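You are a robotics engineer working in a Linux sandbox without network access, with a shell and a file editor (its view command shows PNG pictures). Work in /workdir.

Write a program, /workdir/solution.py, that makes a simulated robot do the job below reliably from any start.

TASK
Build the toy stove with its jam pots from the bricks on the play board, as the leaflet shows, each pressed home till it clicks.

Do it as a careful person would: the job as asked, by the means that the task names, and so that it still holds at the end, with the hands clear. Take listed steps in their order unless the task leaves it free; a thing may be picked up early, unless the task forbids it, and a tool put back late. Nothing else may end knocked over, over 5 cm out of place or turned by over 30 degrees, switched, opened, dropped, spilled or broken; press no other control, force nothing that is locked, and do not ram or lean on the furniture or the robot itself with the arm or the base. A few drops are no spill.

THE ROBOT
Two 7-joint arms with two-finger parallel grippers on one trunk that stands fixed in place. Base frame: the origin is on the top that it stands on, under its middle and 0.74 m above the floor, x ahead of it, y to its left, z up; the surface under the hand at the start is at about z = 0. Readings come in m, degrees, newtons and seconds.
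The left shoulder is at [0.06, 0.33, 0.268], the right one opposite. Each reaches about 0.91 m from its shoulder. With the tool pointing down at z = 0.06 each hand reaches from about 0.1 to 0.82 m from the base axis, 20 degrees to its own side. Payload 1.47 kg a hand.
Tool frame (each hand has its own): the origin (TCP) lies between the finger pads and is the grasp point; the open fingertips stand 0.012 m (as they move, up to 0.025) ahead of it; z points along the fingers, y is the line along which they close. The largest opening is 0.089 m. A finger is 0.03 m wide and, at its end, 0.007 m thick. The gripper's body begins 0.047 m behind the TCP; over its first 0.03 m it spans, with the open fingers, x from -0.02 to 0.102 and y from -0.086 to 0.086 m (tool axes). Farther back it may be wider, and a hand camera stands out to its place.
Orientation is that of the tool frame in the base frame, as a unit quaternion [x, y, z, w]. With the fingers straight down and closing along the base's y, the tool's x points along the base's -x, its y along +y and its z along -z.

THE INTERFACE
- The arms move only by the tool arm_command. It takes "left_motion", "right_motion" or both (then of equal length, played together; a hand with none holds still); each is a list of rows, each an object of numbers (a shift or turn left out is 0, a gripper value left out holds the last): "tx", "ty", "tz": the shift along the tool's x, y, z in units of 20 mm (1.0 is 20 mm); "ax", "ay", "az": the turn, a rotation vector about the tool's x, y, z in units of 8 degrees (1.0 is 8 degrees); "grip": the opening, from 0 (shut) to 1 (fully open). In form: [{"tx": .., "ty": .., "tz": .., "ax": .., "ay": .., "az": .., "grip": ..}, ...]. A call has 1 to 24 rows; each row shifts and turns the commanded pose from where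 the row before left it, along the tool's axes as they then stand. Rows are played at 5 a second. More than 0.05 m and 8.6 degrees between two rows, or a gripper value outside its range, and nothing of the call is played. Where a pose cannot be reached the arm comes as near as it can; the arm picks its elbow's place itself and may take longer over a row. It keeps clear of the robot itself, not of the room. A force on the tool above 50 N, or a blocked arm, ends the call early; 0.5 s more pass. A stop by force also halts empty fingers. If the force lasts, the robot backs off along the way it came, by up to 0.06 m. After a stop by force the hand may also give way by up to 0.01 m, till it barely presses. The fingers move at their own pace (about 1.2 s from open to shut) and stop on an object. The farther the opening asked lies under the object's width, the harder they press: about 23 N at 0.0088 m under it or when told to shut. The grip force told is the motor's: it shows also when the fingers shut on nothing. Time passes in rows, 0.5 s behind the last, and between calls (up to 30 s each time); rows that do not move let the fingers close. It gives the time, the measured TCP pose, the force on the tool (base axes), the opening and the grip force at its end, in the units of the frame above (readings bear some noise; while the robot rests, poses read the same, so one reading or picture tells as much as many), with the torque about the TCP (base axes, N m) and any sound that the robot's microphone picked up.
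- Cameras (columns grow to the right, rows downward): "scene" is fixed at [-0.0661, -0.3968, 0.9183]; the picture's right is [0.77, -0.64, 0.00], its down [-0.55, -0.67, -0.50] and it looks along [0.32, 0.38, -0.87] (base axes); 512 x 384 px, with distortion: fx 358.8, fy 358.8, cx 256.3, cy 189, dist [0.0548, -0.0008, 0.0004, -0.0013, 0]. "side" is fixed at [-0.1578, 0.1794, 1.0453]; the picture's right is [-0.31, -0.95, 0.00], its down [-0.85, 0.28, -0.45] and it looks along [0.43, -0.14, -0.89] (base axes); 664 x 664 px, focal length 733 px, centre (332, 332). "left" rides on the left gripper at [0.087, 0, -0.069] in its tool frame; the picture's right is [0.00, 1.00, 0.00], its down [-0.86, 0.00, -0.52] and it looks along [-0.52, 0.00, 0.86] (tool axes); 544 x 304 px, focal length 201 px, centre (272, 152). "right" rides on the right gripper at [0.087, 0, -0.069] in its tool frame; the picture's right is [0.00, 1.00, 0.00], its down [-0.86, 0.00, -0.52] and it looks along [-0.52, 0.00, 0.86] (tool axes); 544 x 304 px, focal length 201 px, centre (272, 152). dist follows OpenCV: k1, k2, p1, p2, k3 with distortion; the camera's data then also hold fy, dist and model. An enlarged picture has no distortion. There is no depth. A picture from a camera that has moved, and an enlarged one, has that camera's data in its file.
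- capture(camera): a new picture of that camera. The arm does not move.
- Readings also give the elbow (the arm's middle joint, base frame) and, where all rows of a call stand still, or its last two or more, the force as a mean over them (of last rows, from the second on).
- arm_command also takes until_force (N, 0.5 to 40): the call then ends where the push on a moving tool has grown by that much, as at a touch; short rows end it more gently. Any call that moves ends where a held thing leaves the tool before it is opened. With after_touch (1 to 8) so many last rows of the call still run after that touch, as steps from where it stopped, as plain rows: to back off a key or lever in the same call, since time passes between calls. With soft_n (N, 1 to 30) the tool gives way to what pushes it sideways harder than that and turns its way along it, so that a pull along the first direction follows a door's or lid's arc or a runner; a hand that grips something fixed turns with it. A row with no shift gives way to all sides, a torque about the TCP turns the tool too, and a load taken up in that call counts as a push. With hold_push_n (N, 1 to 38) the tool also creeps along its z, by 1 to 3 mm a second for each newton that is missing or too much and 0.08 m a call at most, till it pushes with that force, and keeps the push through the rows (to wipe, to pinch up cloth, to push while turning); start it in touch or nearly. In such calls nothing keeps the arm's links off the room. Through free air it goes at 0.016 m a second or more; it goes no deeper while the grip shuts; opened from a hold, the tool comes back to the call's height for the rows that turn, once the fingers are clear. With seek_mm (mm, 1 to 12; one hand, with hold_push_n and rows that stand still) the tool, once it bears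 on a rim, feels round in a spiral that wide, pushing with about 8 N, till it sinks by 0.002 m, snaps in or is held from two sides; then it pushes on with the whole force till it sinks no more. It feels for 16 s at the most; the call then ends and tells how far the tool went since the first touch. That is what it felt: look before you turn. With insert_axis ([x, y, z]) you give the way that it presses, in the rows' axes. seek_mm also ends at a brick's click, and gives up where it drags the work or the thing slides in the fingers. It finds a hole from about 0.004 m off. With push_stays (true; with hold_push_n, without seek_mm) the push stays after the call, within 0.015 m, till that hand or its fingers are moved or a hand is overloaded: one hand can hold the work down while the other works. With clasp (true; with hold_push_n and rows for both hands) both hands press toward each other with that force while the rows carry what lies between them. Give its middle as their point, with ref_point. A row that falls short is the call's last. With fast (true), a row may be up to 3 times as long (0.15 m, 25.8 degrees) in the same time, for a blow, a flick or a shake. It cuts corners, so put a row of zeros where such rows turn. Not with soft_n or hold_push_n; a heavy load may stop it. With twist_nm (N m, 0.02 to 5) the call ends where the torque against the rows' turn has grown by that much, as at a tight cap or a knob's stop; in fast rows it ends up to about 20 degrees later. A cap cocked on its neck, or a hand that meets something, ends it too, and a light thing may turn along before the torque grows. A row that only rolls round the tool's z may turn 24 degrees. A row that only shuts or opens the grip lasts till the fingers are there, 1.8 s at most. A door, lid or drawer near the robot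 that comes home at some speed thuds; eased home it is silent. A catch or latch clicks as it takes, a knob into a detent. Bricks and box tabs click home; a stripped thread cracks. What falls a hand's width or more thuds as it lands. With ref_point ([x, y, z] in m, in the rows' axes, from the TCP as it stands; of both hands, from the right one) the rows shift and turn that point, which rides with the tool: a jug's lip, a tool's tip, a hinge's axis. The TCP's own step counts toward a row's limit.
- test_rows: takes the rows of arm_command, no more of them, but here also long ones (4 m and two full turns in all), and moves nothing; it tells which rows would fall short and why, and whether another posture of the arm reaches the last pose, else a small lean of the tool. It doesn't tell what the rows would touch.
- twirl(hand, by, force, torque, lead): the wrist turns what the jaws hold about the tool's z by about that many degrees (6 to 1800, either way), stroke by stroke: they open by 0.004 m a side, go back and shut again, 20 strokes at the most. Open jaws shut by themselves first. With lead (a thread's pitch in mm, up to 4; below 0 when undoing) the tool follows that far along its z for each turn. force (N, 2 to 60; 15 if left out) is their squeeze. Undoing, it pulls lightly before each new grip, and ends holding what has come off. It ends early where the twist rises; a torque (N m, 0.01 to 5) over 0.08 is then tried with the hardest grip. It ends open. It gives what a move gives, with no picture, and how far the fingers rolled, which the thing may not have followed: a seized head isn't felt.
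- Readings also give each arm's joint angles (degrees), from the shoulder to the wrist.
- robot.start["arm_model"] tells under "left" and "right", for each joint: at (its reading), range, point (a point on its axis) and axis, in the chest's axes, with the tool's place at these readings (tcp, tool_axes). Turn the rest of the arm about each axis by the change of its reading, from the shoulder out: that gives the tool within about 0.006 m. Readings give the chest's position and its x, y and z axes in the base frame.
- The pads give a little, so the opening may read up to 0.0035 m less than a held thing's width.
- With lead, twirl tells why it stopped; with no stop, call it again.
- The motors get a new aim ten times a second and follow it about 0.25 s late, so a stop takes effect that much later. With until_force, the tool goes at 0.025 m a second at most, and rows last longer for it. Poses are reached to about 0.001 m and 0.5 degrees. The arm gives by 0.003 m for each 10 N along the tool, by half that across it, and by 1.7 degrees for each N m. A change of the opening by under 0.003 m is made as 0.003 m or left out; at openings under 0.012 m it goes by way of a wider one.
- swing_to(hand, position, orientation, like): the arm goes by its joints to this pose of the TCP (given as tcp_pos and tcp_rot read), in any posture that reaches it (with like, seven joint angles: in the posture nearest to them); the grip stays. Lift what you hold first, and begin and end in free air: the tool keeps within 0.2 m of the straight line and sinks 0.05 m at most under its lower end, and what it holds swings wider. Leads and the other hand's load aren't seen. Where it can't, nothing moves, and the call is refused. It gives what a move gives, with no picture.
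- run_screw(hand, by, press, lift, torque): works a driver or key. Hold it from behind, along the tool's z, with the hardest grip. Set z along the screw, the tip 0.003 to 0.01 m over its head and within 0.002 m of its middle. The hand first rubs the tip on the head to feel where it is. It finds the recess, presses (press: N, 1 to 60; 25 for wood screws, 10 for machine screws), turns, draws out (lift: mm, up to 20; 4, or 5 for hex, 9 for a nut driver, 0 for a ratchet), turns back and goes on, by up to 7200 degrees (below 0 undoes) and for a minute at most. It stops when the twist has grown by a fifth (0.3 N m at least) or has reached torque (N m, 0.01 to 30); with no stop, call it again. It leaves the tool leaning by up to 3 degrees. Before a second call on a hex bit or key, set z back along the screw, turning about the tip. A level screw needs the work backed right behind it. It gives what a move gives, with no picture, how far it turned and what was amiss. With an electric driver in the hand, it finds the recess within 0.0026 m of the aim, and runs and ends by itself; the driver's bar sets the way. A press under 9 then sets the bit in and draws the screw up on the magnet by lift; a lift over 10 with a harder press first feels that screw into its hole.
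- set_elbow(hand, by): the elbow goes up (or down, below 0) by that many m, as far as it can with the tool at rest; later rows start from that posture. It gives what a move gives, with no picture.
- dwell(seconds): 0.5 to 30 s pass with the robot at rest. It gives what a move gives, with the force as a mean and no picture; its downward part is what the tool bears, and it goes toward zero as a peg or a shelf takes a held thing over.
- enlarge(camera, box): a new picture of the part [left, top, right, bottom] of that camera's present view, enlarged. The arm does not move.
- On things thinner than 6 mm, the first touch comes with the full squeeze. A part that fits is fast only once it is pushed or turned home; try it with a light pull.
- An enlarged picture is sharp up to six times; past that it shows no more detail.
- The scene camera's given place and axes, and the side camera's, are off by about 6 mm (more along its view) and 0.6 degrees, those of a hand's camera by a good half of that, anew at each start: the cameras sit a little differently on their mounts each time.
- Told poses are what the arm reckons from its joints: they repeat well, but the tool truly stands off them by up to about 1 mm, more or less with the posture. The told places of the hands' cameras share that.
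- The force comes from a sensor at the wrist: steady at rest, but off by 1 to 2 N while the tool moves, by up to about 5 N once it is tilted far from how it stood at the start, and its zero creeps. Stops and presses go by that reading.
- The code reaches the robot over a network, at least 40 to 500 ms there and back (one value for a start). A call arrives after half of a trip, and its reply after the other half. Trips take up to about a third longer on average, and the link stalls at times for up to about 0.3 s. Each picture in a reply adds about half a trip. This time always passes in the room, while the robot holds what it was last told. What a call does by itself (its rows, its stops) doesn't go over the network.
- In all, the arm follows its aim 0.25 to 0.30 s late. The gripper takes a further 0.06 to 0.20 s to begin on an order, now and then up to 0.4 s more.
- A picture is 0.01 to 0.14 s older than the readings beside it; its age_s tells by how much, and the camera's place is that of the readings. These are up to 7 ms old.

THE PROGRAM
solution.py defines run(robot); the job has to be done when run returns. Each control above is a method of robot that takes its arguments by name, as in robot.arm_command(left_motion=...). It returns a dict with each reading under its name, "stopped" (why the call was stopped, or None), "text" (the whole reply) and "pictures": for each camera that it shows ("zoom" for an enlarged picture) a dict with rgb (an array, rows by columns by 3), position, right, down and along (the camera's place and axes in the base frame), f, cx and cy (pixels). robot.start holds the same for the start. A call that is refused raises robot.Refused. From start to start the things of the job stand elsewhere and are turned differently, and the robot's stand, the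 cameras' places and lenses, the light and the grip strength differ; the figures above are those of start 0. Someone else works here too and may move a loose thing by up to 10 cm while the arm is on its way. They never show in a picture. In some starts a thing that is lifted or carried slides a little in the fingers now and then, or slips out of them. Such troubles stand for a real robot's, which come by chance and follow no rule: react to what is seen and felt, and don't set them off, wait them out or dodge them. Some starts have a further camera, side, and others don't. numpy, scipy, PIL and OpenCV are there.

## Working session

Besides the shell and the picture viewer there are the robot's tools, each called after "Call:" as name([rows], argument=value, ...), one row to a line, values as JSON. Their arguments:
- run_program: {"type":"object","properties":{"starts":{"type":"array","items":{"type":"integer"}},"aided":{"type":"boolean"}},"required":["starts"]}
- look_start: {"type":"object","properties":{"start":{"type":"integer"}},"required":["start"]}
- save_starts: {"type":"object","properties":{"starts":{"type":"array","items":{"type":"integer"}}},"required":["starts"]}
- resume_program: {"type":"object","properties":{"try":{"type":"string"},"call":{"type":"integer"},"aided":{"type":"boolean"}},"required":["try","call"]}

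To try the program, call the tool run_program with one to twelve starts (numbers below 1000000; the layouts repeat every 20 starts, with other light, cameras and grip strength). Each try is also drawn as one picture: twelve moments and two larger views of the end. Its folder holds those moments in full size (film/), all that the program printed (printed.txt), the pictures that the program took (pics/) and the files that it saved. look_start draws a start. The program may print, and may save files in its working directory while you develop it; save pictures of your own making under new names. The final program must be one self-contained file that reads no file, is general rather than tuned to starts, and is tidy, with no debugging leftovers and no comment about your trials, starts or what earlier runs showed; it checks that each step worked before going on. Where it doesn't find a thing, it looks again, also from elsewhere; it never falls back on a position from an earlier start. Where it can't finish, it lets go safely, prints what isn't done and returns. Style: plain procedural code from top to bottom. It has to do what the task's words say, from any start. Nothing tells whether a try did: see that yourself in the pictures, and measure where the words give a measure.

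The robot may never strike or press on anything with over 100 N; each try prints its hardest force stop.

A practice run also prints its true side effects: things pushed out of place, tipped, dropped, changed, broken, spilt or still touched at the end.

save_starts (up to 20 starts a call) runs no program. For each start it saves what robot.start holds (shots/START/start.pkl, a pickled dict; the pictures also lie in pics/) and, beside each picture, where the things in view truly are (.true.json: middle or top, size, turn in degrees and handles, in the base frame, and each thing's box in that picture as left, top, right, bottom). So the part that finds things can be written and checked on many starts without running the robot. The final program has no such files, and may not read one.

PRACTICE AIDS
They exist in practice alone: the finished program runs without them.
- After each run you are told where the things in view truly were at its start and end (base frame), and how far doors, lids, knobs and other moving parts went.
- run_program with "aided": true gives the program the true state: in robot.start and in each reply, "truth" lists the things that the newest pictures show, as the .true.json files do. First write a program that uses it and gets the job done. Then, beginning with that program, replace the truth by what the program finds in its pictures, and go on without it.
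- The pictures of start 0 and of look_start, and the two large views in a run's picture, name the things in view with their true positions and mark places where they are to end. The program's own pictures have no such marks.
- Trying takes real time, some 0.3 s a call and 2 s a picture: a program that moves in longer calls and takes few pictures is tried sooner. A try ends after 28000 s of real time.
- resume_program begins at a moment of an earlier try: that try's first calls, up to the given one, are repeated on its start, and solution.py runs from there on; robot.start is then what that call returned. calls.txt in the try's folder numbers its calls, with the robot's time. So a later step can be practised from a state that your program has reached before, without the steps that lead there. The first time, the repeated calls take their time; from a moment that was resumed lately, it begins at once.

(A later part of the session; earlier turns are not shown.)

Call:
run_program(starts=[43,45,46,47,48,49,50,52,53,54,55,56])

```text
start 43: the program ran to its end; ended at 985 s after 654 calls; force stops 0; side effects: none; picture: runs/035_start43/film.png
truly, at the start (base frame, m): green base plate middle [0.278, 0.159, 0.011], turned -88.0 degrees; black two-by-three brick middle [0.201, 0.369, 0.018], turned 167.0 degrees; white two-by-three brick middle [0.269, 0.53, 0.012], turned 111.0 degrees; white two-by-three brick middle [0.246, 0.259, 0.018], turned 4.0 degrees; orange two-by-three brick middle [0.385, 0.074, 0.018], turned -51.0 degrees; white two-by-three brick middle [0.429, 0.161, 0.018], turned 72.0 degrees; white two-by-three brick middle [0.371, 0.538, 0.012], turned 15.0 degrees; dark grey three-by-three building plate middle [0.448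, -0.213, 0.005], turned 163.0 degrees; dark grey three-by-three building plate middle [0.223, -0.022, 0.011], turned -129.0 degrees; white one-by-six brick middle [0.095, 0.008, 0.012], turned 55.0 degrees; purple round brick middle [0.219, -0.171, 0.018], turned 175.0 degrees; blue round brick middle [0.449, 0.497, 0.018], turned 105.0 degrees; red round plate middle [0.278, -0.187, 0.01], turned 180.0 degrees; yellow one-by-two brick middle [0.364, 0.381, 0.018], turned 30.0 degrees; black round plate middle [0.068, -0.113, 0.005], turned 72.0 degrees; red round brick middle [0.496, 0.472, 0.018], turned 39.0 degrees
truly, at the end (base frame, m): green base plate middle [0.276, 0.163, 0.011], turned -90.0 degrees; black two-by-three brick middle [0.268, 0.163, 0.024], turned 0.0 degrees; white two-by-three brick middle [0.268, 0.131, 0.024], turned 0.0 degrees; white two-by-three brick middle [0.268, 0.131, 0.043], turned 180.0 degrees; orange two-by-three brick middle [0.268, 0.163, 0.043], turned 180.0 degrees; white two-by-three brick middle [0.268, 0.195, 0.024], turned 0.0 degrees; white two-by-three brick middle [0.268, 0.195, 0.043], turned 180.0 degrees; dark grey three-by-three building plate middle [0.268, 0.139, 0.056], turned 180.0 degrees; dark grey three-by-three building plate middle [0.268, 0.187, 0.056], turned 0.0 degrees; white one-by-six brick middle [0.284, 0.163, 0.069], turned -90.0 degrees; purple round brick middle [0.26, 0.195, 0.069], turned 180.0 degrees; blue round brick middle [0.26, 0.131, 0.069], turned 90.0 degrees; red round plate middle [0.26, 0.195, 0.082], turned 90.0 degrees; blue round brick middle [0.26, 0.131, 0.088], turned 180.0 degrees; yellow one-by-two brick middle [0.284, 0.163, 0.088], turned -90.0 degrees; black round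 plate middle [0.26, 0.131, 0.101], turned 90.0 degrees

start 45: the program ran to its end; ended at 813 s after 603 calls; force stops 0; side effects: none; picture: runs/035_start45/film.png
truly, at the start (base frame, m): green base plate middle [0.278, 0.009, 0.011], turned -88.0 degrees; black two-by-three brick middle [0.472, 0.089, 0.018], turned -86.0 degrees; white two-by-three brick middle [0.383, 0.286, 0.018], turned 159.0 degrees; white two-by-three brick middle [0.389, 0.111, 0.018], turned 73.0 degrees; orange two-by-three brick middle [0.421, -0.313, 0.018], turned 163.0 degrees; white two-by-three brick middle [0.226, 0.33, 0.018], turned -156.0 degrees; white two-by-three brick middle [0.262, 0.178, 0.018], turned 9.0 degrees; dark grey three-by-three building plate middle [0.392, -0.199, 0.011], turned 88.0 degrees; dark grey three-by-three building plate middle [0.304, -0.168, 0.011], turned 152.0 degrees; white one-by-six brick middle [0.274, -0.284, 0.018], turned 64.0 degrees; purple round brick middle [0.195, -0.408, 0.012], turned 39.0 degrees; blue round brick middle [0.405, 0.036, 0.018], turned -171.0 degrees; red round plate middle [0.114, -0.165, 0.005], turned -142.0 degrees; blue round brick middle [0.514, 0.287, 0.015], turned -125.0 degrees; yellow one-by-two brick middle [0.166, 0.043, 0.012], turned -60.0 degrees; black round plate middle [0.148, -0.076, 0.005], turned 92.0 degrees
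truly, at the end (base frame, m): green base plate middle [0.277, 0.01, 0.011], turned -89.0 degrees; black two-by-three brick middle [0.269, 0.01, 0.024], turned 1.0 degrees; white two-by-three brick middle [0.268, 0.042, 0.024], turned 1.0 degrees; white two-by-three brick middle [0.268, 0.042, 0.043], turned 1.0 degrees; orange two-by-three brick middle [0.269, 0.01, 0.043], turned -179.0 degrees; white two-by-three brick middle [0.269, -0.022, 0.043], turned -179.0 degrees; white two-by-three brick middle [0.269, -0.022, 0.024], turned 1.0 degrees; dark grey three-by-three building plate middle [0.269, -0.014, 0.056], turned -89.0 degrees; dark grey three-by-three building plate middle [0.268, 0.034, 0.056], turned -89.0 degrees; white one-by-six brick middle [0.285, 0.01, 0.069], turned 91.0 degrees; purple round brick middle [0.26, 0.042, 0.069], turned -89.0 degrees; blue round brick middle [0.261, -0.022, 0.069], turned 1.0 degrees; red round plate middle [0.26, 0.042, 0.082], turned -89.0 degrees; blue round brick middle [0.261, -0.022, 0.088], turned -179.0 degrees; yellow one-by-two brick middle [0.285, 0.01, 0.088], turned -89.0 degrees; black round plate middle [0.261, -0.022, 0.101], turned -179.0 degrees

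start 46: the program ran to its end; ended at 941 s after 615 calls; force stops 0; side effects: none; picture: runs/035_start46/film.png
truly, at the start (base frame, m): green base plate middle [0.278, 0.159, 0.011], turned -88.0 degrees; black two-by-three brick middle [0.076, 0.467, 0.012], turned -101.0 degrees; white two-by-three brick middle [0.376, 0.278, 0.018], turned 146.0 degrees; white two-by-three brick middle [0.215, 0.311, 0.018], turned -7.0 degrees; orange two-by-three brick middle [0.472, -0.001, 0.018], turned -11.0 degrees; white two-by-three brick middle [0.414, 0.392, 0.018], turned -22.0 degrees; white two-by-three brick middle [0.636, 0.48, 0.012], turned -148.0 degrees; dark grey three-by-three building plate middle [0.473, 0.113, 0.011], turned 23.0 degrees; dark grey three-by-three building plate middle [0.229, -0.04, 0.011], turned 111.0 degrees; white one-by-six brick middle [0.096, -0.086, 0.012], turned 166.0 degrees; purple round brick middle [0.265, -0.241, 0.012], turned 158.0 degrees; blue round brick middle [0.469, 0.275, 0.018], turned -152.0 degrees; red round plate middle [0.176, 0.074, 0.005], turned -1.0 degrees; blue round brick middle [0.292, 0.552, 0.012], turned -88.0 degrees; yellow one-by-two brick middle [0.097, 0.528, 0.012], turned -34.0 degrees; black round plate middle [0.3, -0.023, 0.011], turned 100.0 degrees
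truly, at the end (base frame, m): green base plate middle [0.276, 0.16, 0.011], turned -89.0 degrees; black two-by-three brick middle [0.268, 0.16, 0.024], turned -179.0 degrees; white two-by-three brick middle [0.269, 0.128, 0.024], turned 1.0 degrees; white two-by-three brick middle [0.269, 0.128, 0.043], turned 1.0 degrees; orange two-by-three brick middle [0.268, 0.16, 0.043], turned 1.0 degrees; white two-by-three brick middle [0.267, 0.192, 0.024], turned -179.0 degrees; white two-by-three brick middle [0.267, 0.192, 0.043], turned -179.0 degrees; dark grey three-by-three building plate middle [0.267, 0.184, 0.056], turned 1.0 degrees; dark grey three-by-three building plate middle [0.268, 0.136, 0.056], turned -179.0 degrees; white one-by-six brick middle [0.284, 0.16, 0.069], turned -89.0 degrees; purple round brick middle [0.259, 0.192, 0.069], turned 1.0 degrees; blue round brick middle [0.261, 0.128, 0.069], turned -89.0 degrees; red round plate middle [0.259, 0.192, 0.082], turned -179.0 degrees; blue round brick middle [0.261, 0.128, 0.088], turned -179.0 degrees; yellow one-by-two brick middle [0.284, 0.16, 0.088], turned 91.0 degrees; black round plate middle [0.261, 0.128, 0.101], turned 1.0 degrees

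start 47: the program ran to its end; ended at 966 s after 660 calls; force stops 0; side effects: none; picture: runs/035_start47/film.png
truly, at the start (base frame, m): green base plate middle [0.278, 0.259, 0.011], turned -88.0 degrees; black two-by-three brick middle [0.263, 0.653, 0.012], turned -160.0 degrees; white two-by-three brick middle [0.238, 0.493, 0.018], turned -64.0 degrees; white two-by-three brick middle [0.365, 0.39, 0.018], turned -100.0 degrees; orange two-by-three brick middle [0.513, 0.357, 0.016], turned -150.0 degrees; white two-by-three brick middle [0.438, 0.542, 0.018], turned -34.0 degrees; white two-by-three brick middle [0.554, 0.61, 0.012], turned 116.0 degrees; dark grey three-by-three building plate middle [0.455, 0.115, 0.011], turned 81.0 degrees; dark grey three-by-three building plate middle [0.302, 0.137, 0.011], turned -174.0 degrees; white one-by-six brick middle [0.1, 0.153, 0.012], turned 148.0 degrees; purple round brick middle [0.26, 0.058, 0.018], turned -88.0 degrees; blue round brick middle [0.29, 0.569, 0.018], turned 158.0 degrees; red round plate middle [0.08, 0.046, 0.005], turned 1.0 degrees; blue round brick middle [0.417, 0.716, 0.012], turned 0.0 degrees; yellow one-by-two brick middle [0.167, 0.484, 0.012], turned 127.0 degrees; black round plate middle [0.1, -0.047, 0.005], turned 20.0 degrees
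truly, at the end (base frame, m): green base plate middle [0.272, 0.26, 0.011], turned -88.0 degrees; black two-by-three brick middle [0.264, 0.26, 0.024], turned -178.0 degrees; white two-by-three brick middle [0.263, 0.292, 0.043], turned -178.0 degrees; white two-by-three brick middle [0.263, 0.292, 0.024], turned -178.0 degrees; orange two-by-three brick middle [0.264, 0.26, 0.043], turned 2.0 degrees; white two-by-three brick middle [0.265, 0.228, 0.024], turned -179.0 degrees; white two-by-three brick middle [0.265, 0.228, 0.043], turned 1.0 degrees; dark grey three-by-three building plate middle [0.264, 0.236, 0.056], turned 92.0 degrees; dark grey three-by-three building plate middle [0.263, 0.284, 0.056], turned -88.0 degrees; white one-by-six brick middle [0.28, 0.26, 0.069], turned 92.0 degrees; purple round brick middle [0.255, 0.292, 0.069], turned 92.0 degrees; blue round brick middle [0.257, 0.228, 0.069], turned 2.0 degrees; red round plate middle [0.255, 0.292, 0.082], turned -88.0 degrees; blue round brick middle [0.257, 0.228, 0.088], turned 92.0 degrees; yellow one-by-two brick middle [0.28, 0.26, 0.088], turned 92.0 degrees; black round plate middle [0.257, 0.228, 0.101], turned 92.0 degrees

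start 48: the program ran to its end; ended at 1149 s after 730 calls; force stops 0; side effects: none; picture: runs/035_start48/film.png
truly, at the start (base frame, m): green base plate middle [0.278, 0.009, 0.011], turned -88.0 degrees; black two-by-three brick middle [0.252, 0.157, 0.018], turned -146.0 degrees; white two-by-three brick middle [0.427, -0.11, 0.018], turned -130.0 degrees; white two-by-three brick middle [0.326, 0.468, 0.012], turned 101.0 degrees; orange two-by-three brick middle [0.434, 0.143, 0.018], turned 36.0 degrees; white two-by-three brick middle [0.328, 0.37, 0.015], turned -118.0 degrees; white two-by-three brick middle [0.448, 0.214, 0.018], turned 177.0 degrees; dark grey three-by-three building plate middle [0.438, -0.21, 0.011], turned 51.0 degrees; dark grey three-by-three building plate middle [0.293, -0.204, 0.011], turned -31.0 degrees; white one-by-six brick middle [0.208, -0.114, 0.018], turned -149.0 degrees; purple round brick middle [0.248, -0.394, 0.012], turned 120.0 degrees; blue round brick middle [0.019, 0.231, 0.012], turned 137.0 degrees; red round plate middle [0.337, -0.378, 0.005], turned 94.0 degrees; blue round brick middle [0.123, 0.174, 0.012], turned -149.0 degrees; yellow one-by-two brick middle [0.518, 0.112, 0.008], turned 63.0 degrees; black round plate middle [0.103, -0.208, 0.005], turned 16.0 degrees
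truly, at the end (base frame, m): green base plate middle [0.276, 0.007, 0.011], turned -89.0 degrees; black two-by-three brick middle [0.268, 0.007, 0.024], turned -179.0 degrees; white two-by-three brick middle [0.267, 0.039, 0.024], turned -179.0 degrees; white two-by-three brick middle [0.268, -0.025, 0.043], turned 1.0 degrees; orange two-by-three brick middle [0.268, 0.007, 0.043], turned 1.0 degrees; white two-by-three brick middle [0.268, -0.025, 0.024], turned -179.0 degrees; white two-by-three brick middle [0.267, 0.039, 0.043], turned -179.0 degrees; dark grey three-by-three building plate middle [0.268, -0.017, 0.056], turned -179.0 degrees; dark grey three-by-three building plate middle [0.267, 0.031, 0.056], turned 91.0 degrees; white one-by-six brick middle [0.284, 0.007, 0.069], turned -89.0 degrees; purple round brick middle [0.259, 0.039, 0.069], turned 91.0 degrees; blue round brick middle [0.26, -0.025, 0.088], turned -179.0 degrees; red round plate middle [0.259, 0.039, 0.082], turned -179.0 degrees; blue round brick middle [0.26, -0.025, 0.069], turned 91.0 degrees; yellow one-by-two brick middle [0.284, 0.007, 0.088], turned -88.0 degrees; black round plate middle [0.26, -0.025, 0.101], turned -89.0 degrees

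start 49: the program ran to its end; ended at 1102 s after 596 calls; force stops 0; side effects: none; picture: runs/035_start49/film.png
truly, at the start (base frame, m): green base plate middle [0.281, -0.059, 0.011], turned -88.0 degrees; black two-by-three brick middle [0.368, 0.076, 0.018], turned -82.0 degrees; white two-by-three brick middle [0.136, 0.156, 0.012], turned -22.0 degrees; orange two-by-three brick middle [0.453, -0.26, 0.018], turned 7.0 degrees; white two-by-three brick middle [0.441, 0.254, 0.018], turned 4.0 degrees; white two-by-three brick middle [0.492, 0.038, 0.018], turned -27.0 degrees; dark grey three-by-three building plate middle [0.407, -0.326, 0.011], turned -137.0 degrees; dark grey three-by-three building plate middle [0.052, -0.154, 0.005], turned -81.0 degrees; white one-by-six brick middle [0.163, -0.107, 0.015], turned 2.0 degrees; purple round brick middle [0.235, -0.375, 0.018], turned -55.0 degrees; blue round brick middle [0.423, -0.121, 0.018], turned -142.0 degrees; red round plate middle [0.303, -0.171, 0.011], turned -148.0 degrees; blue round brick middle [0.433, 0.367, 0.012], turned -94.0 degrees; yellow one-by-two brick middle [0.161, -0.036, 0.012], turned -10.0 degrees; black round plate middle [0.329, -0.439, 0.005], turned -94.0 degrees; red round brick middle [0.244, 0.105, 0.018], turned 144.0 degrees
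truly, at the end (base frame, m): green base plate middle [0.278, -0.06, 0.011], turned -89.0 degrees; black two-by-three brick middle [0.27, -0.06, 0.024], turned -179.0 degrees; white two-by-three brick middle [0.271, -0.092, 0.043], turned -179.0 degrees; white two-by-three brick middle [0.27, -0.028, 0.024], turned -179.0 degrees; orange two-by-three brick middle [0.27, -0.06, 0.043], turned 1.0 degrees; white two-by-three brick middle [0.271, -0.092, 0.024], turned 1.0 degrees; white two-by-three brick middle [0.27, -0.028, 0.043], turned -179.0 degrees; dark grey three-by-three building plate middle [0.27, -0.036, 0.056], turned 1.0 degrees; dark grey three-by-three building plate middle [0.271, -0.084, 0.056], turned -179.0 degrees; white one-by-six brick middle [0.286, -0.06, 0.069], turned 91.0 degrees; purple round brick middle [0.262, -0.028, 0.069], turned 91.0 degrees; blue round brick middle [0.263, -0.092, 0.069], turned 91.0 degrees; red round plate middle [0.262, -0.028, 0.082], turned 91.0 degrees; blue round brick middle [0.263, -0.092, 0.088], turned -179.0 degrees; yellow one-by-two brick middle [0.286, -0.06, 0.088], turned 91.0 degrees; black round plate middle [0.263, -0.092, 0.101], turned -179.0 degrees

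start 50: the program ran to its end; ended at 862 s after 624 calls; force stops 0; side effects: none; picture: runs/035_start50/film.png
truly, at the start (base frame, m): green base plate middle [0.286, -0.084, 0.011], turned -87.0 degrees; black two-by-three brick middle [0.452, 0.064, 0.018], turned -60.0 degrees; white two-by-three brick middle [0.422, 0.147, 0.018], turned -149.0 degrees; white two-by-three brick middle [0.394, 0.274, 0.015], turned 86.0 degrees; orange two-by-three brick middle [0.435, -0.37, 0.018], turned -132.0 degrees; white two-by-three brick middle [0.279, 0.34, 0.012], turned 91.0 degrees; white two-by-three brick middle [0.285, 0.196, 0.018], turned 111.0 degrees; dark grey three-by-three building plate middle [0.469, -0.138, 0.011], turned 176.0 degrees; dark grey three-by-three building plate middle [0.314, -0.197, 0.011], turned -3.0 degrees; white one-by-six brick middle [0.151, -0.247, 0.012], turned -156.0 degrees; purple round brick middle [0.129, -0.168, 0.012], turned -51.0 degrees; blue round brick middle [0.16, -0.055, 0.012], turned 56.0 degrees; red round plate middle [0.258, -0.319, 0.011], turned 167.0 degrees; blue round brick middle [0.067, 0.159, 0.012], turned 94.0 degrees; yellow one-by-two brick middle [0.155, 0.05, 0.012], turned -5.0 degrees; black round plate middle [0.17, -0.464, 0.005], turned -66.0 degrees
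truly, at the end (base frame, m): green base plate middle [0.282, -0.084, 0.011], turned -89.0 degrees; black two-by-three brick middle [0.274, -0.084, 0.024], turned -179.0 degrees; white two-by-three brick middle [0.274, -0.116, 0.024], turned -179.0 degrees; white two-by-three brick middle [0.273, -0.052, 0.043], turned 1.0 degrees; orange two-by-three brick middle [0.274, -0.084, 0.043], turned 1.0 degrees; white two-by-three brick middle [0.274, -0.116, 0.043], turned 1.0 degrees; white two-by-three brick middle [0.273, -0.052, 0.024], turned 1.0 degrees; dark grey three-by-three building plate middle [0.274, -0.108, 0.056], turned -179.0 degrees; dark grey three-by-three building plate middle [0.273, -0.06, 0.056], turned -179.0 degrees; white one-by-six brick middle [0.29, -0.084, 0.069], turned 91.0 degrees; purple round brick middle [0.265, -0.052, 0.069], turned 91.0 degrees; blue round brick middle [0.266, -0.116, 0.069], turned 91.0 degrees; red round plate middle [0.265, -0.052, 0.082], turned 91.0 degrees; blue round brick middle [0.266, -0.116, 0.088], turned -179.0 degrees; yellow one-by-two brick middle [0.29, -0.084, 0.088], turned -89.0 degrees; black round plate middle [0.266, -0.116, 0.101], turned -179.0 degrees

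start 52: the program ran to its end; ended at 1035 s after 614 calls; force stops 0; side effects: none; picture: runs/035_start52/film.png
truly, at the start (base frame, m): green base plate middle [0.278, 0.059, 0.011], turned -88.0 degrees; black two-by-three brick middle [0.505, 0.18, 0.017], turned -91.0 degrees; white two-by-three brick middle [0.223, 0.173, 0.018], turned 123.0 degrees; white two-by-three brick middle [0.421, 0.376, 0.018], turned 114.0 degrees; orange two-by-three brick middle [0.353, -0.344, 0.012], turned 166.0 degrees; white two-by-three brick middle [0.487, 0.31, 0.018], turned 87.0 degrees; white two-by-three brick middle [0.599, 0.332, 0.012], turned -119.0 degrees; dark grey three-by-three building plate middle [0.371, 0.122, 0.011], turned -164.0 degrees; dark grey three-by-three building plate middle [0.335, -0.072, 0.011], turned -153.0 degrees; white one-by-six brick middle [0.198, -0.266, 0.017], turned 3.0 degrees; purple round brick middle [0.143, -0.113, 0.012], turned -61.0 degrees; blue round brick middle [0.493, 0.014, 0.018], turned -58.0 degrees; red round plate middle [0.21, -0.108, 0.011], turned -75.0 degrees; blue round brick middle [0.273, 0.49, 0.012], turned 86.0 degrees; yellow one-by-two brick middle [0.205, 0.476, 0.012], turned 22.0 degrees; black round plate middle [0.078, -0.14, 0.005], turned 8.0 degrees
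truly, at the end (base frame, m): green base plate middle [0.276, 0.06, 0.011], turned -88.0 degrees; black two-by-three brick middle [0.268, 0.059, 0.024], turned -178.0 degrees; white two-by-three brick middle [0.267, 0.091, 0.043], turned -178.0 degrees; white two-by-three brick middle [0.267, 0.092, 0.024], turned 2.0 degrees; orange two-by-three brick middle [0.268, 0.06, 0.043], turned -178.0 degrees; white two-by-three brick middle [0.269, 0.028, 0.024], turned 2.0 degrees; white two-by-three brick middle [0.269, 0.028, 0.043], turned 2.0 degrees; dark grey three-by-three building plate middle [0.267, 0.084, 0.056], turned 92.0 degrees; dark grey three-by-three building plate middle [0.269, 0.036, 0.056], turned 2.0 degrees; white one-by-six brick middle [0.284, 0.06, 0.069], turned -88.0 degrees; purple round brick middle [0.259, 0.091, 0.069], turned 92.0 degrees; blue round brick middle [0.261, 0.027, 0.088], turned -88.0 degrees; red round plate middle [0.259, 0.091, 0.082], turned -178.0 degrees; blue round brick middle [0.261, 0.027, 0.069], turned -88.0 degrees; yellow one-by-two brick middle [0.284, 0.06, 0.088], turned -88.0 degrees; black round plate middle [0.261, 0.027, 0.101], turned 2.0 degrees

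start 53: the program ran to its end; ended at 988 s after 690 calls; force stops 0; side effects: none; picture: runs/035_start53/film.png
truly, at the start (base frame, m): green base plate middle [0.278, 0.259, 0.011], turned -88.0 degrees; black two-by-three brick middle [0.13, 0.429, 0.012], turned 87.0 degrees; white two-by-three brick middle [0.313, 0.67, 0.012], turned -101.0 degrees; white two-by-three brick middle [0.131, 0.639, 0.012], turned -157.0 degrees; orange two-by-three brick middle [0.481, 0.19, 0.018], turned 62.0 degrees; white two-by-three brick middle [0.155, 0.556, 0.012], turned -126.0 degrees; white two-by-three brick middle [0.521, 0.445, 0.015], turned -72.0 degrees; dark grey three-by-three building plate middle [0.427, 0.274, 0.011], turned -77.0 degrees; dark grey three-by-three building plate middle [0.305, 0.062, 0.011], turned 142.0 degrees; white one-by-six brick middle [0.185, 0.064, 0.016], turned 126.0 degrees; purple round brick middle [0.137, 0.161, 0.012], turned 110.0 degrees; blue round brick middle [0.225, 0.482, 0.018], turned -117.0 degrees; red round plate middle [0.159, -0.053, 0.005], turned 144.0 degrees; blue round brick middle [0.398, 0.659, 0.012], turned -92.0 degrees; yellow one-by-two brick middle [0.36, 0.404, 0.018], turned -28.0 degrees; black round plate middle [0.234, -0.152, 0.005], turned -113.0 degrees
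truly, at the end (base frame, m): green base plate middle [0.276, 0.259, 0.011], turned -87.0 degrees; black two-by-three brick middle [0.268, 0.259, 0.024], turned 3.0 degrees; white two-by-three brick middle [0.27, 0.227, 0.024], turned 3.0 degrees; white two-by-three brick middle [0.267, 0.291, 0.024], turned 3.0 degrees; orange two-by-three brick middle [0.268, 0.259, 0.043], turned 3.0 degrees; white two-by-three brick middle [0.267, 0.291, 0.043], turned 3.0 degrees; white two-by-three brick middle [0.27, 0.227, 0.043], turned 3.0 degrees; dark grey three-by-three building plate middle [0.27, 0.235, 0.056], turned -177.0 degrees; dark grey three-by-three building plate middle [0.267, 0.283, 0.056], turned -87.0 degrees; white one-by-six brick middle [0.284, 0.26, 0.069], turned 93.0 degrees; purple round brick middle [0.259, 0.291, 0.069], turned 93.0 degrees; blue round brick middle [0.262, 0.227, 0.088], turned -177.0 degrees; red round plate middle [0.259, 0.291, 0.082], turned 93.0 degrees; blue round brick middle [0.262, 0.227, 0.069], turned -177.0 degrees; yellow one-by-two brick middle [0.285, 0.26, 0.088], turned -87.0 degrees; black round plate middle [0.262, 0.227, 0.101], turned 2.0 degrees

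start 54: the program ran to its end; ended at 989 s after 587 calls; force stops 0; side effects: none; picture: runs/035_start54/film.png
truly, at the start (base frame, m): green base plate middle [0.228, 0.109, 0.011], turned -88.0 degrees; black two-by-three brick middle [0.466, 0.122, 0.015], turned -176.0 degrees; white two-by-three brick middle [0.434, 0.344, 0.018], turned 177.0 degrees; white two-by-three brick middle [0.24, 0.235, 0.018], turned -10.0 degrees; orange two-by-three brick middle [0.467, 0.023, 0.015], turned 4.0 degrees; white two-by-three brick middle [0.416, 0.209, 0.018], turned -4.0 degrees; white two-by-three brick middle [0.269, 0.415, 0.018], turned 36.0 degrees; dark grey three-by-three building plate middle [0.387, -0.129, 0.011], turned 35.0 degrees; dark grey three-by-three building plate middle [0.26, -0.073, 0.011], turned 35.0 degrees; white one-by-six brick middle [0.152, -0.032, 0.018], turned -64.0 degrees; purple round brick middle [0.072, -0.125, 0.012], turned 72.0 degrees; blue round brick middle [-0.001, 0.462, 0.012], turned 144.0 degrees; red round plate middle [0.184, -0.127, 0.011], turned 177.0 degrees; blue round brick middle [0.326, 0.124, 0.018], turned -144.0 degrees; yellow one-by-two brick middle [0.078, 0.454, 0.012], turned -69.0 degrees; black round plate middle [0.282, -0.199, 0.011], turned 66.0 degrees
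truly, at the end (base frame, m): green base plate middle [0.225, 0.111, 0.011], turned -90.0 degrees; black two-by-three brick middle [0.217, 0.111, 0.024], turned 0.0 degrees; white two-by-three brick middle [0.217, 0.079, 0.024], turned 0.0 degrees; white two-by-three brick middle [0.217, 0.079, 0.043], turned -179.0 degrees; orange two-by-three brick middle [0.217, 0.111, 0.043], turned -180.0 degrees; white two-by-three brick middle [0.216, 0.143, 0.024], turned -179.0 degrees; white two-by-three brick middle [0.216, 0.143, 0.043], turned -180.0 degrees; dark grey three-by-three building plate middle [0.217, 0.087, 0.056], turned -179.0 degrees; dark grey three-by-three building plate middle [0.217, 0.135, 0.056], turned -179.0 degrees; white one-by-six brick middle [0.233, 0.111, 0.069], turned -90.0 degrees; purple round brick middle [0.209, 0.143, 0.069], turned -180.0 degrees; blue round brick middle [0.209, 0.079, 0.088], turned 90.0 degrees; red round plate middle [0.209, 0.143, 0.082], turned 91.0 degrees; blue round brick middle [0.209, 0.079, 0.069], turned 91.0 degrees; yellow one-by-two brick middle [0.233, 0.111, 0.088], turned -90.0 degrees; black round plate middle [0.209, 0.079, 0.101], turned -180.0 degrees

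start 55: the program ran to its end; ended at 1188 s after 631 calls; force stops 0; side effects: none; picture: runs/035_start55/film.png
truly, at the start (base frame, m): green base plate middle [0.278, 0.159, 0.011], turned -88.0 degrees; black two-by-three brick middle [0.039, 0.42, 0.012], turned -89.0 degrees; white two-by-three brick middle [0.509, 0.165, 0.016], turned 73.0 degrees; white two-by-three brick middle [0.321, 0.478, 0.018], turned -116.0 degrees; orange two-by-three brick middle [0.322, 0.264, 0.018], turned 90.0 degrees; white two-by-three brick middle [0.465, 0.24, 0.018], turned 160.0 degrees; white two-by-three brick middle [0.413, 0.408, 0.018], turned -36.0 degrees; dark grey three-by-three building plate middle [0.461, -0.069, 0.011], turned -1.0 degrees; dark grey three-by-three building plate middle [0.272, -0.051, 0.011], turned -48.0 degrees; white one-by-six brick middle [0.13, 0.107, 0.012], turned 63.0 degrees; purple round brick middle [0.09, 0.018, 0.012], turned 93.0 degrees; blue round brick middle [0.391, 0.154, 0.018], turned 169.0 degrees; red round plate middle [0.222, -0.124, 0.011], turned 69.0 degrees; blue round brick middle [0.373, 0.312, 0.018], turned 144.0 degrees; yellow one-by-two brick middle [0.589, 0.483, 0.012], turned -52.0 degrees; black round plate middle [0.286, 0.055, 0.011], turned -119.0 degrees
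truly, at the end (base frame, m): green base plate middle [0.274, 0.162, 0.011], turned -91.0 degrees; black two-by-three brick middle [0.266, 0.162, 0.024], turned 179.0 degrees; white two-by-three brick middle [0.266, 0.13, 0.043], turned 179.0 degrees; white two-by-three brick middle [0.266, 0.194, 0.043], turned 180.0 degrees; orange two-by-three brick middle [0.266, 0.162, 0.043], turned -1.0 degrees; white two-by-three brick middle [0.266, 0.13, 0.024], turned -1.0 degrees; white two-by-three brick middle [0.266, 0.194, 0.024], turned 180.0 degrees; dark grey three-by-three building plate middle [0.266, 0.138, 0.056], turned -1.0 degrees; dark grey three-by-three building plate middle [0.266, 0.186, 0.056], turned 89.0 degrees; white one-by-six brick middle [0.282, 0.162, 0.069], turned -90.0 degrees; purple round brick middle [0.258, 0.194, 0.069], turned -1.0 degrees; blue round brick middle [0.258, 0.13, 0.088], turned 0.0 degrees; red round plate middle [0.258, 0.194, 0.082], turned -90.0 degrees; blue round brick middle [0.258, 0.13, 0.069], turned 179.0 degrees; yellow one-by-two brick middle [0.282, 0.162, 0.088], turned 89.0 degrees; black round plate middle [0.258, 0.13, 0.101], turned 0.0 degrees

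start 56: the program ran to its end; ended at 824 s after 581 calls; force stops 0; side effects: none; picture: runs/035_start56/film.png
truly, at the start (base frame, m): green base plate middle [0.278, 0.059, 0.011], turned -88.0 degrees; black two-by-three brick middle [0.146, 0.128, 0.012], turned -21.0 degrees; white two-by-three brick middle [0.442, 0.418, 0.015], turned 40.0 degrees; white two-by-three brick middle [0.245, 0.47, 0.012], turned 45.0 degrees; orange two-by-three brick middle [0.492, 0.185, 0.018], turned -123.0 degrees; white two-by-three brick middle [0.445, 0.081, 0.018], turned 177.0 degrees; white two-by-three brick middle [0.304, 0.296, 0.018], turned -58.0 degrees; dark grey three-by-three building plate middle [0.402, -0.062, 0.011], turned 75.0 degrees; dark grey three-by-three building plate middle [0.145, -0.032, 0.005], turned 119.0 degrees; white one-by-six brick middle [0.163, -0.094, 0.015], turned 179.0 degrees; purple round brick middle [0.246, -0.184, 0.018], turned 100.0 degrees; blue round brick middle [0.229, 0.231, 0.018], turned -177.0 degrees; red round plate middle [0.068, -0.22, 0.005], turned -108.0 degrees; blue round brick middle [0.626, 0.301, 0.012], turned -163.0 degrees; yellow one-by-two brick middle [0.369, 0.256, 0.018], turned -20.0 degrees; black round plate middle [0.333, -0.264, 0.011], turned -165.0 degrees
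truly, at the end (base frame, m): green base plate middle [0.275, 0.063, 0.011], turned -90.0 degrees; black two-by-three brick middle [0.267, 0.063, 0.024], turned 0.0 degrees; white two-by-three brick middle [0.267, 0.095, 0.043], turned 0.0 degrees; white two-by-three brick middle [0.267, 0.031, 0.043], turned 0.0 degrees; orange two-by-three brick middle [0.267, 0.063, 0.043], turned 0.0 degrees; white two-by-three brick middle [0.267, 0.095, 0.024], turned 180.0 degrees; white two-by-three brick middle [0.267, 0.031, 0.024], turned -180.0 degrees; dark grey three-by-three building plate middle [0.267, 0.087, 0.056], turned -180.0 degrees; dark grey three-by-three building plate middle [0.267, 0.039, 0.056], turned 90.0 degrees; white one-by-six brick middle [0.283, 0.063, 0.069], turned -90.0 degrees; purple round brick middle [0.259, 0.095, 0.069], turned -90.0 degrees; blue round brick middle [0.259, 0.031, 0.069], turned 0.0 degrees; red round plate middle [0.259, 0.095, 0.082], turned 90.0 degrees; blue round brick middle [0.259, 0.031, 0.088], turned -90.0 degrees; yellow one-by-two brick middle [0.283, 0.063, 0.088], turned -90.0 degrees; black round plate middle [0.259, 0.031, 0.101], turned -90.0 degrees
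```

```bash
cd /workdir && cp -r src src_035 && ls && wc -l src/*.py && ls runs | tail -20
```

```text
__pycache__
build.sh
chk.py
dev.py
e1.py
e2.py
e3.py
e4.py
e5.py
ed.py
elb.py
exp
exp.sh
fk.py
lg.sh
mc.py
mk.sh
montage.py
p.py
pics
presses.py
rep.py
runs
shots
show.py
showmap.py
simplan.py
solution.py
src
src_016
src_022
src_028
src_030
src_033
src_035
src_bak1
start0
t1.py
t10.py
t2.py
t3.py
t4.py
t5.py
t6.py
t7.py
t8.py
t9.py
tones.pkl
tools_rect.py
truth.json
v
   226 src/a_model.py
   142 src/b_fit.py
   159 src/c_room.py
   289 src/d_arm.py
   230 src/e_look.py
   427 src/f_find.py
   266 src/g_plan.py
   375 src/h_hand.py
   165 src/y_run.py
    49 src/z_dev.py
  2328 total
033_start43
033_start44
033_start51
033_start71
034_start42
034_start43
034_start51
034_start71
035_start43
035_start45
035_start46
035_start47
035_start48
035_start49
035_start50
035_start52
035_start53
035_start54
035_start55
035_start56
```

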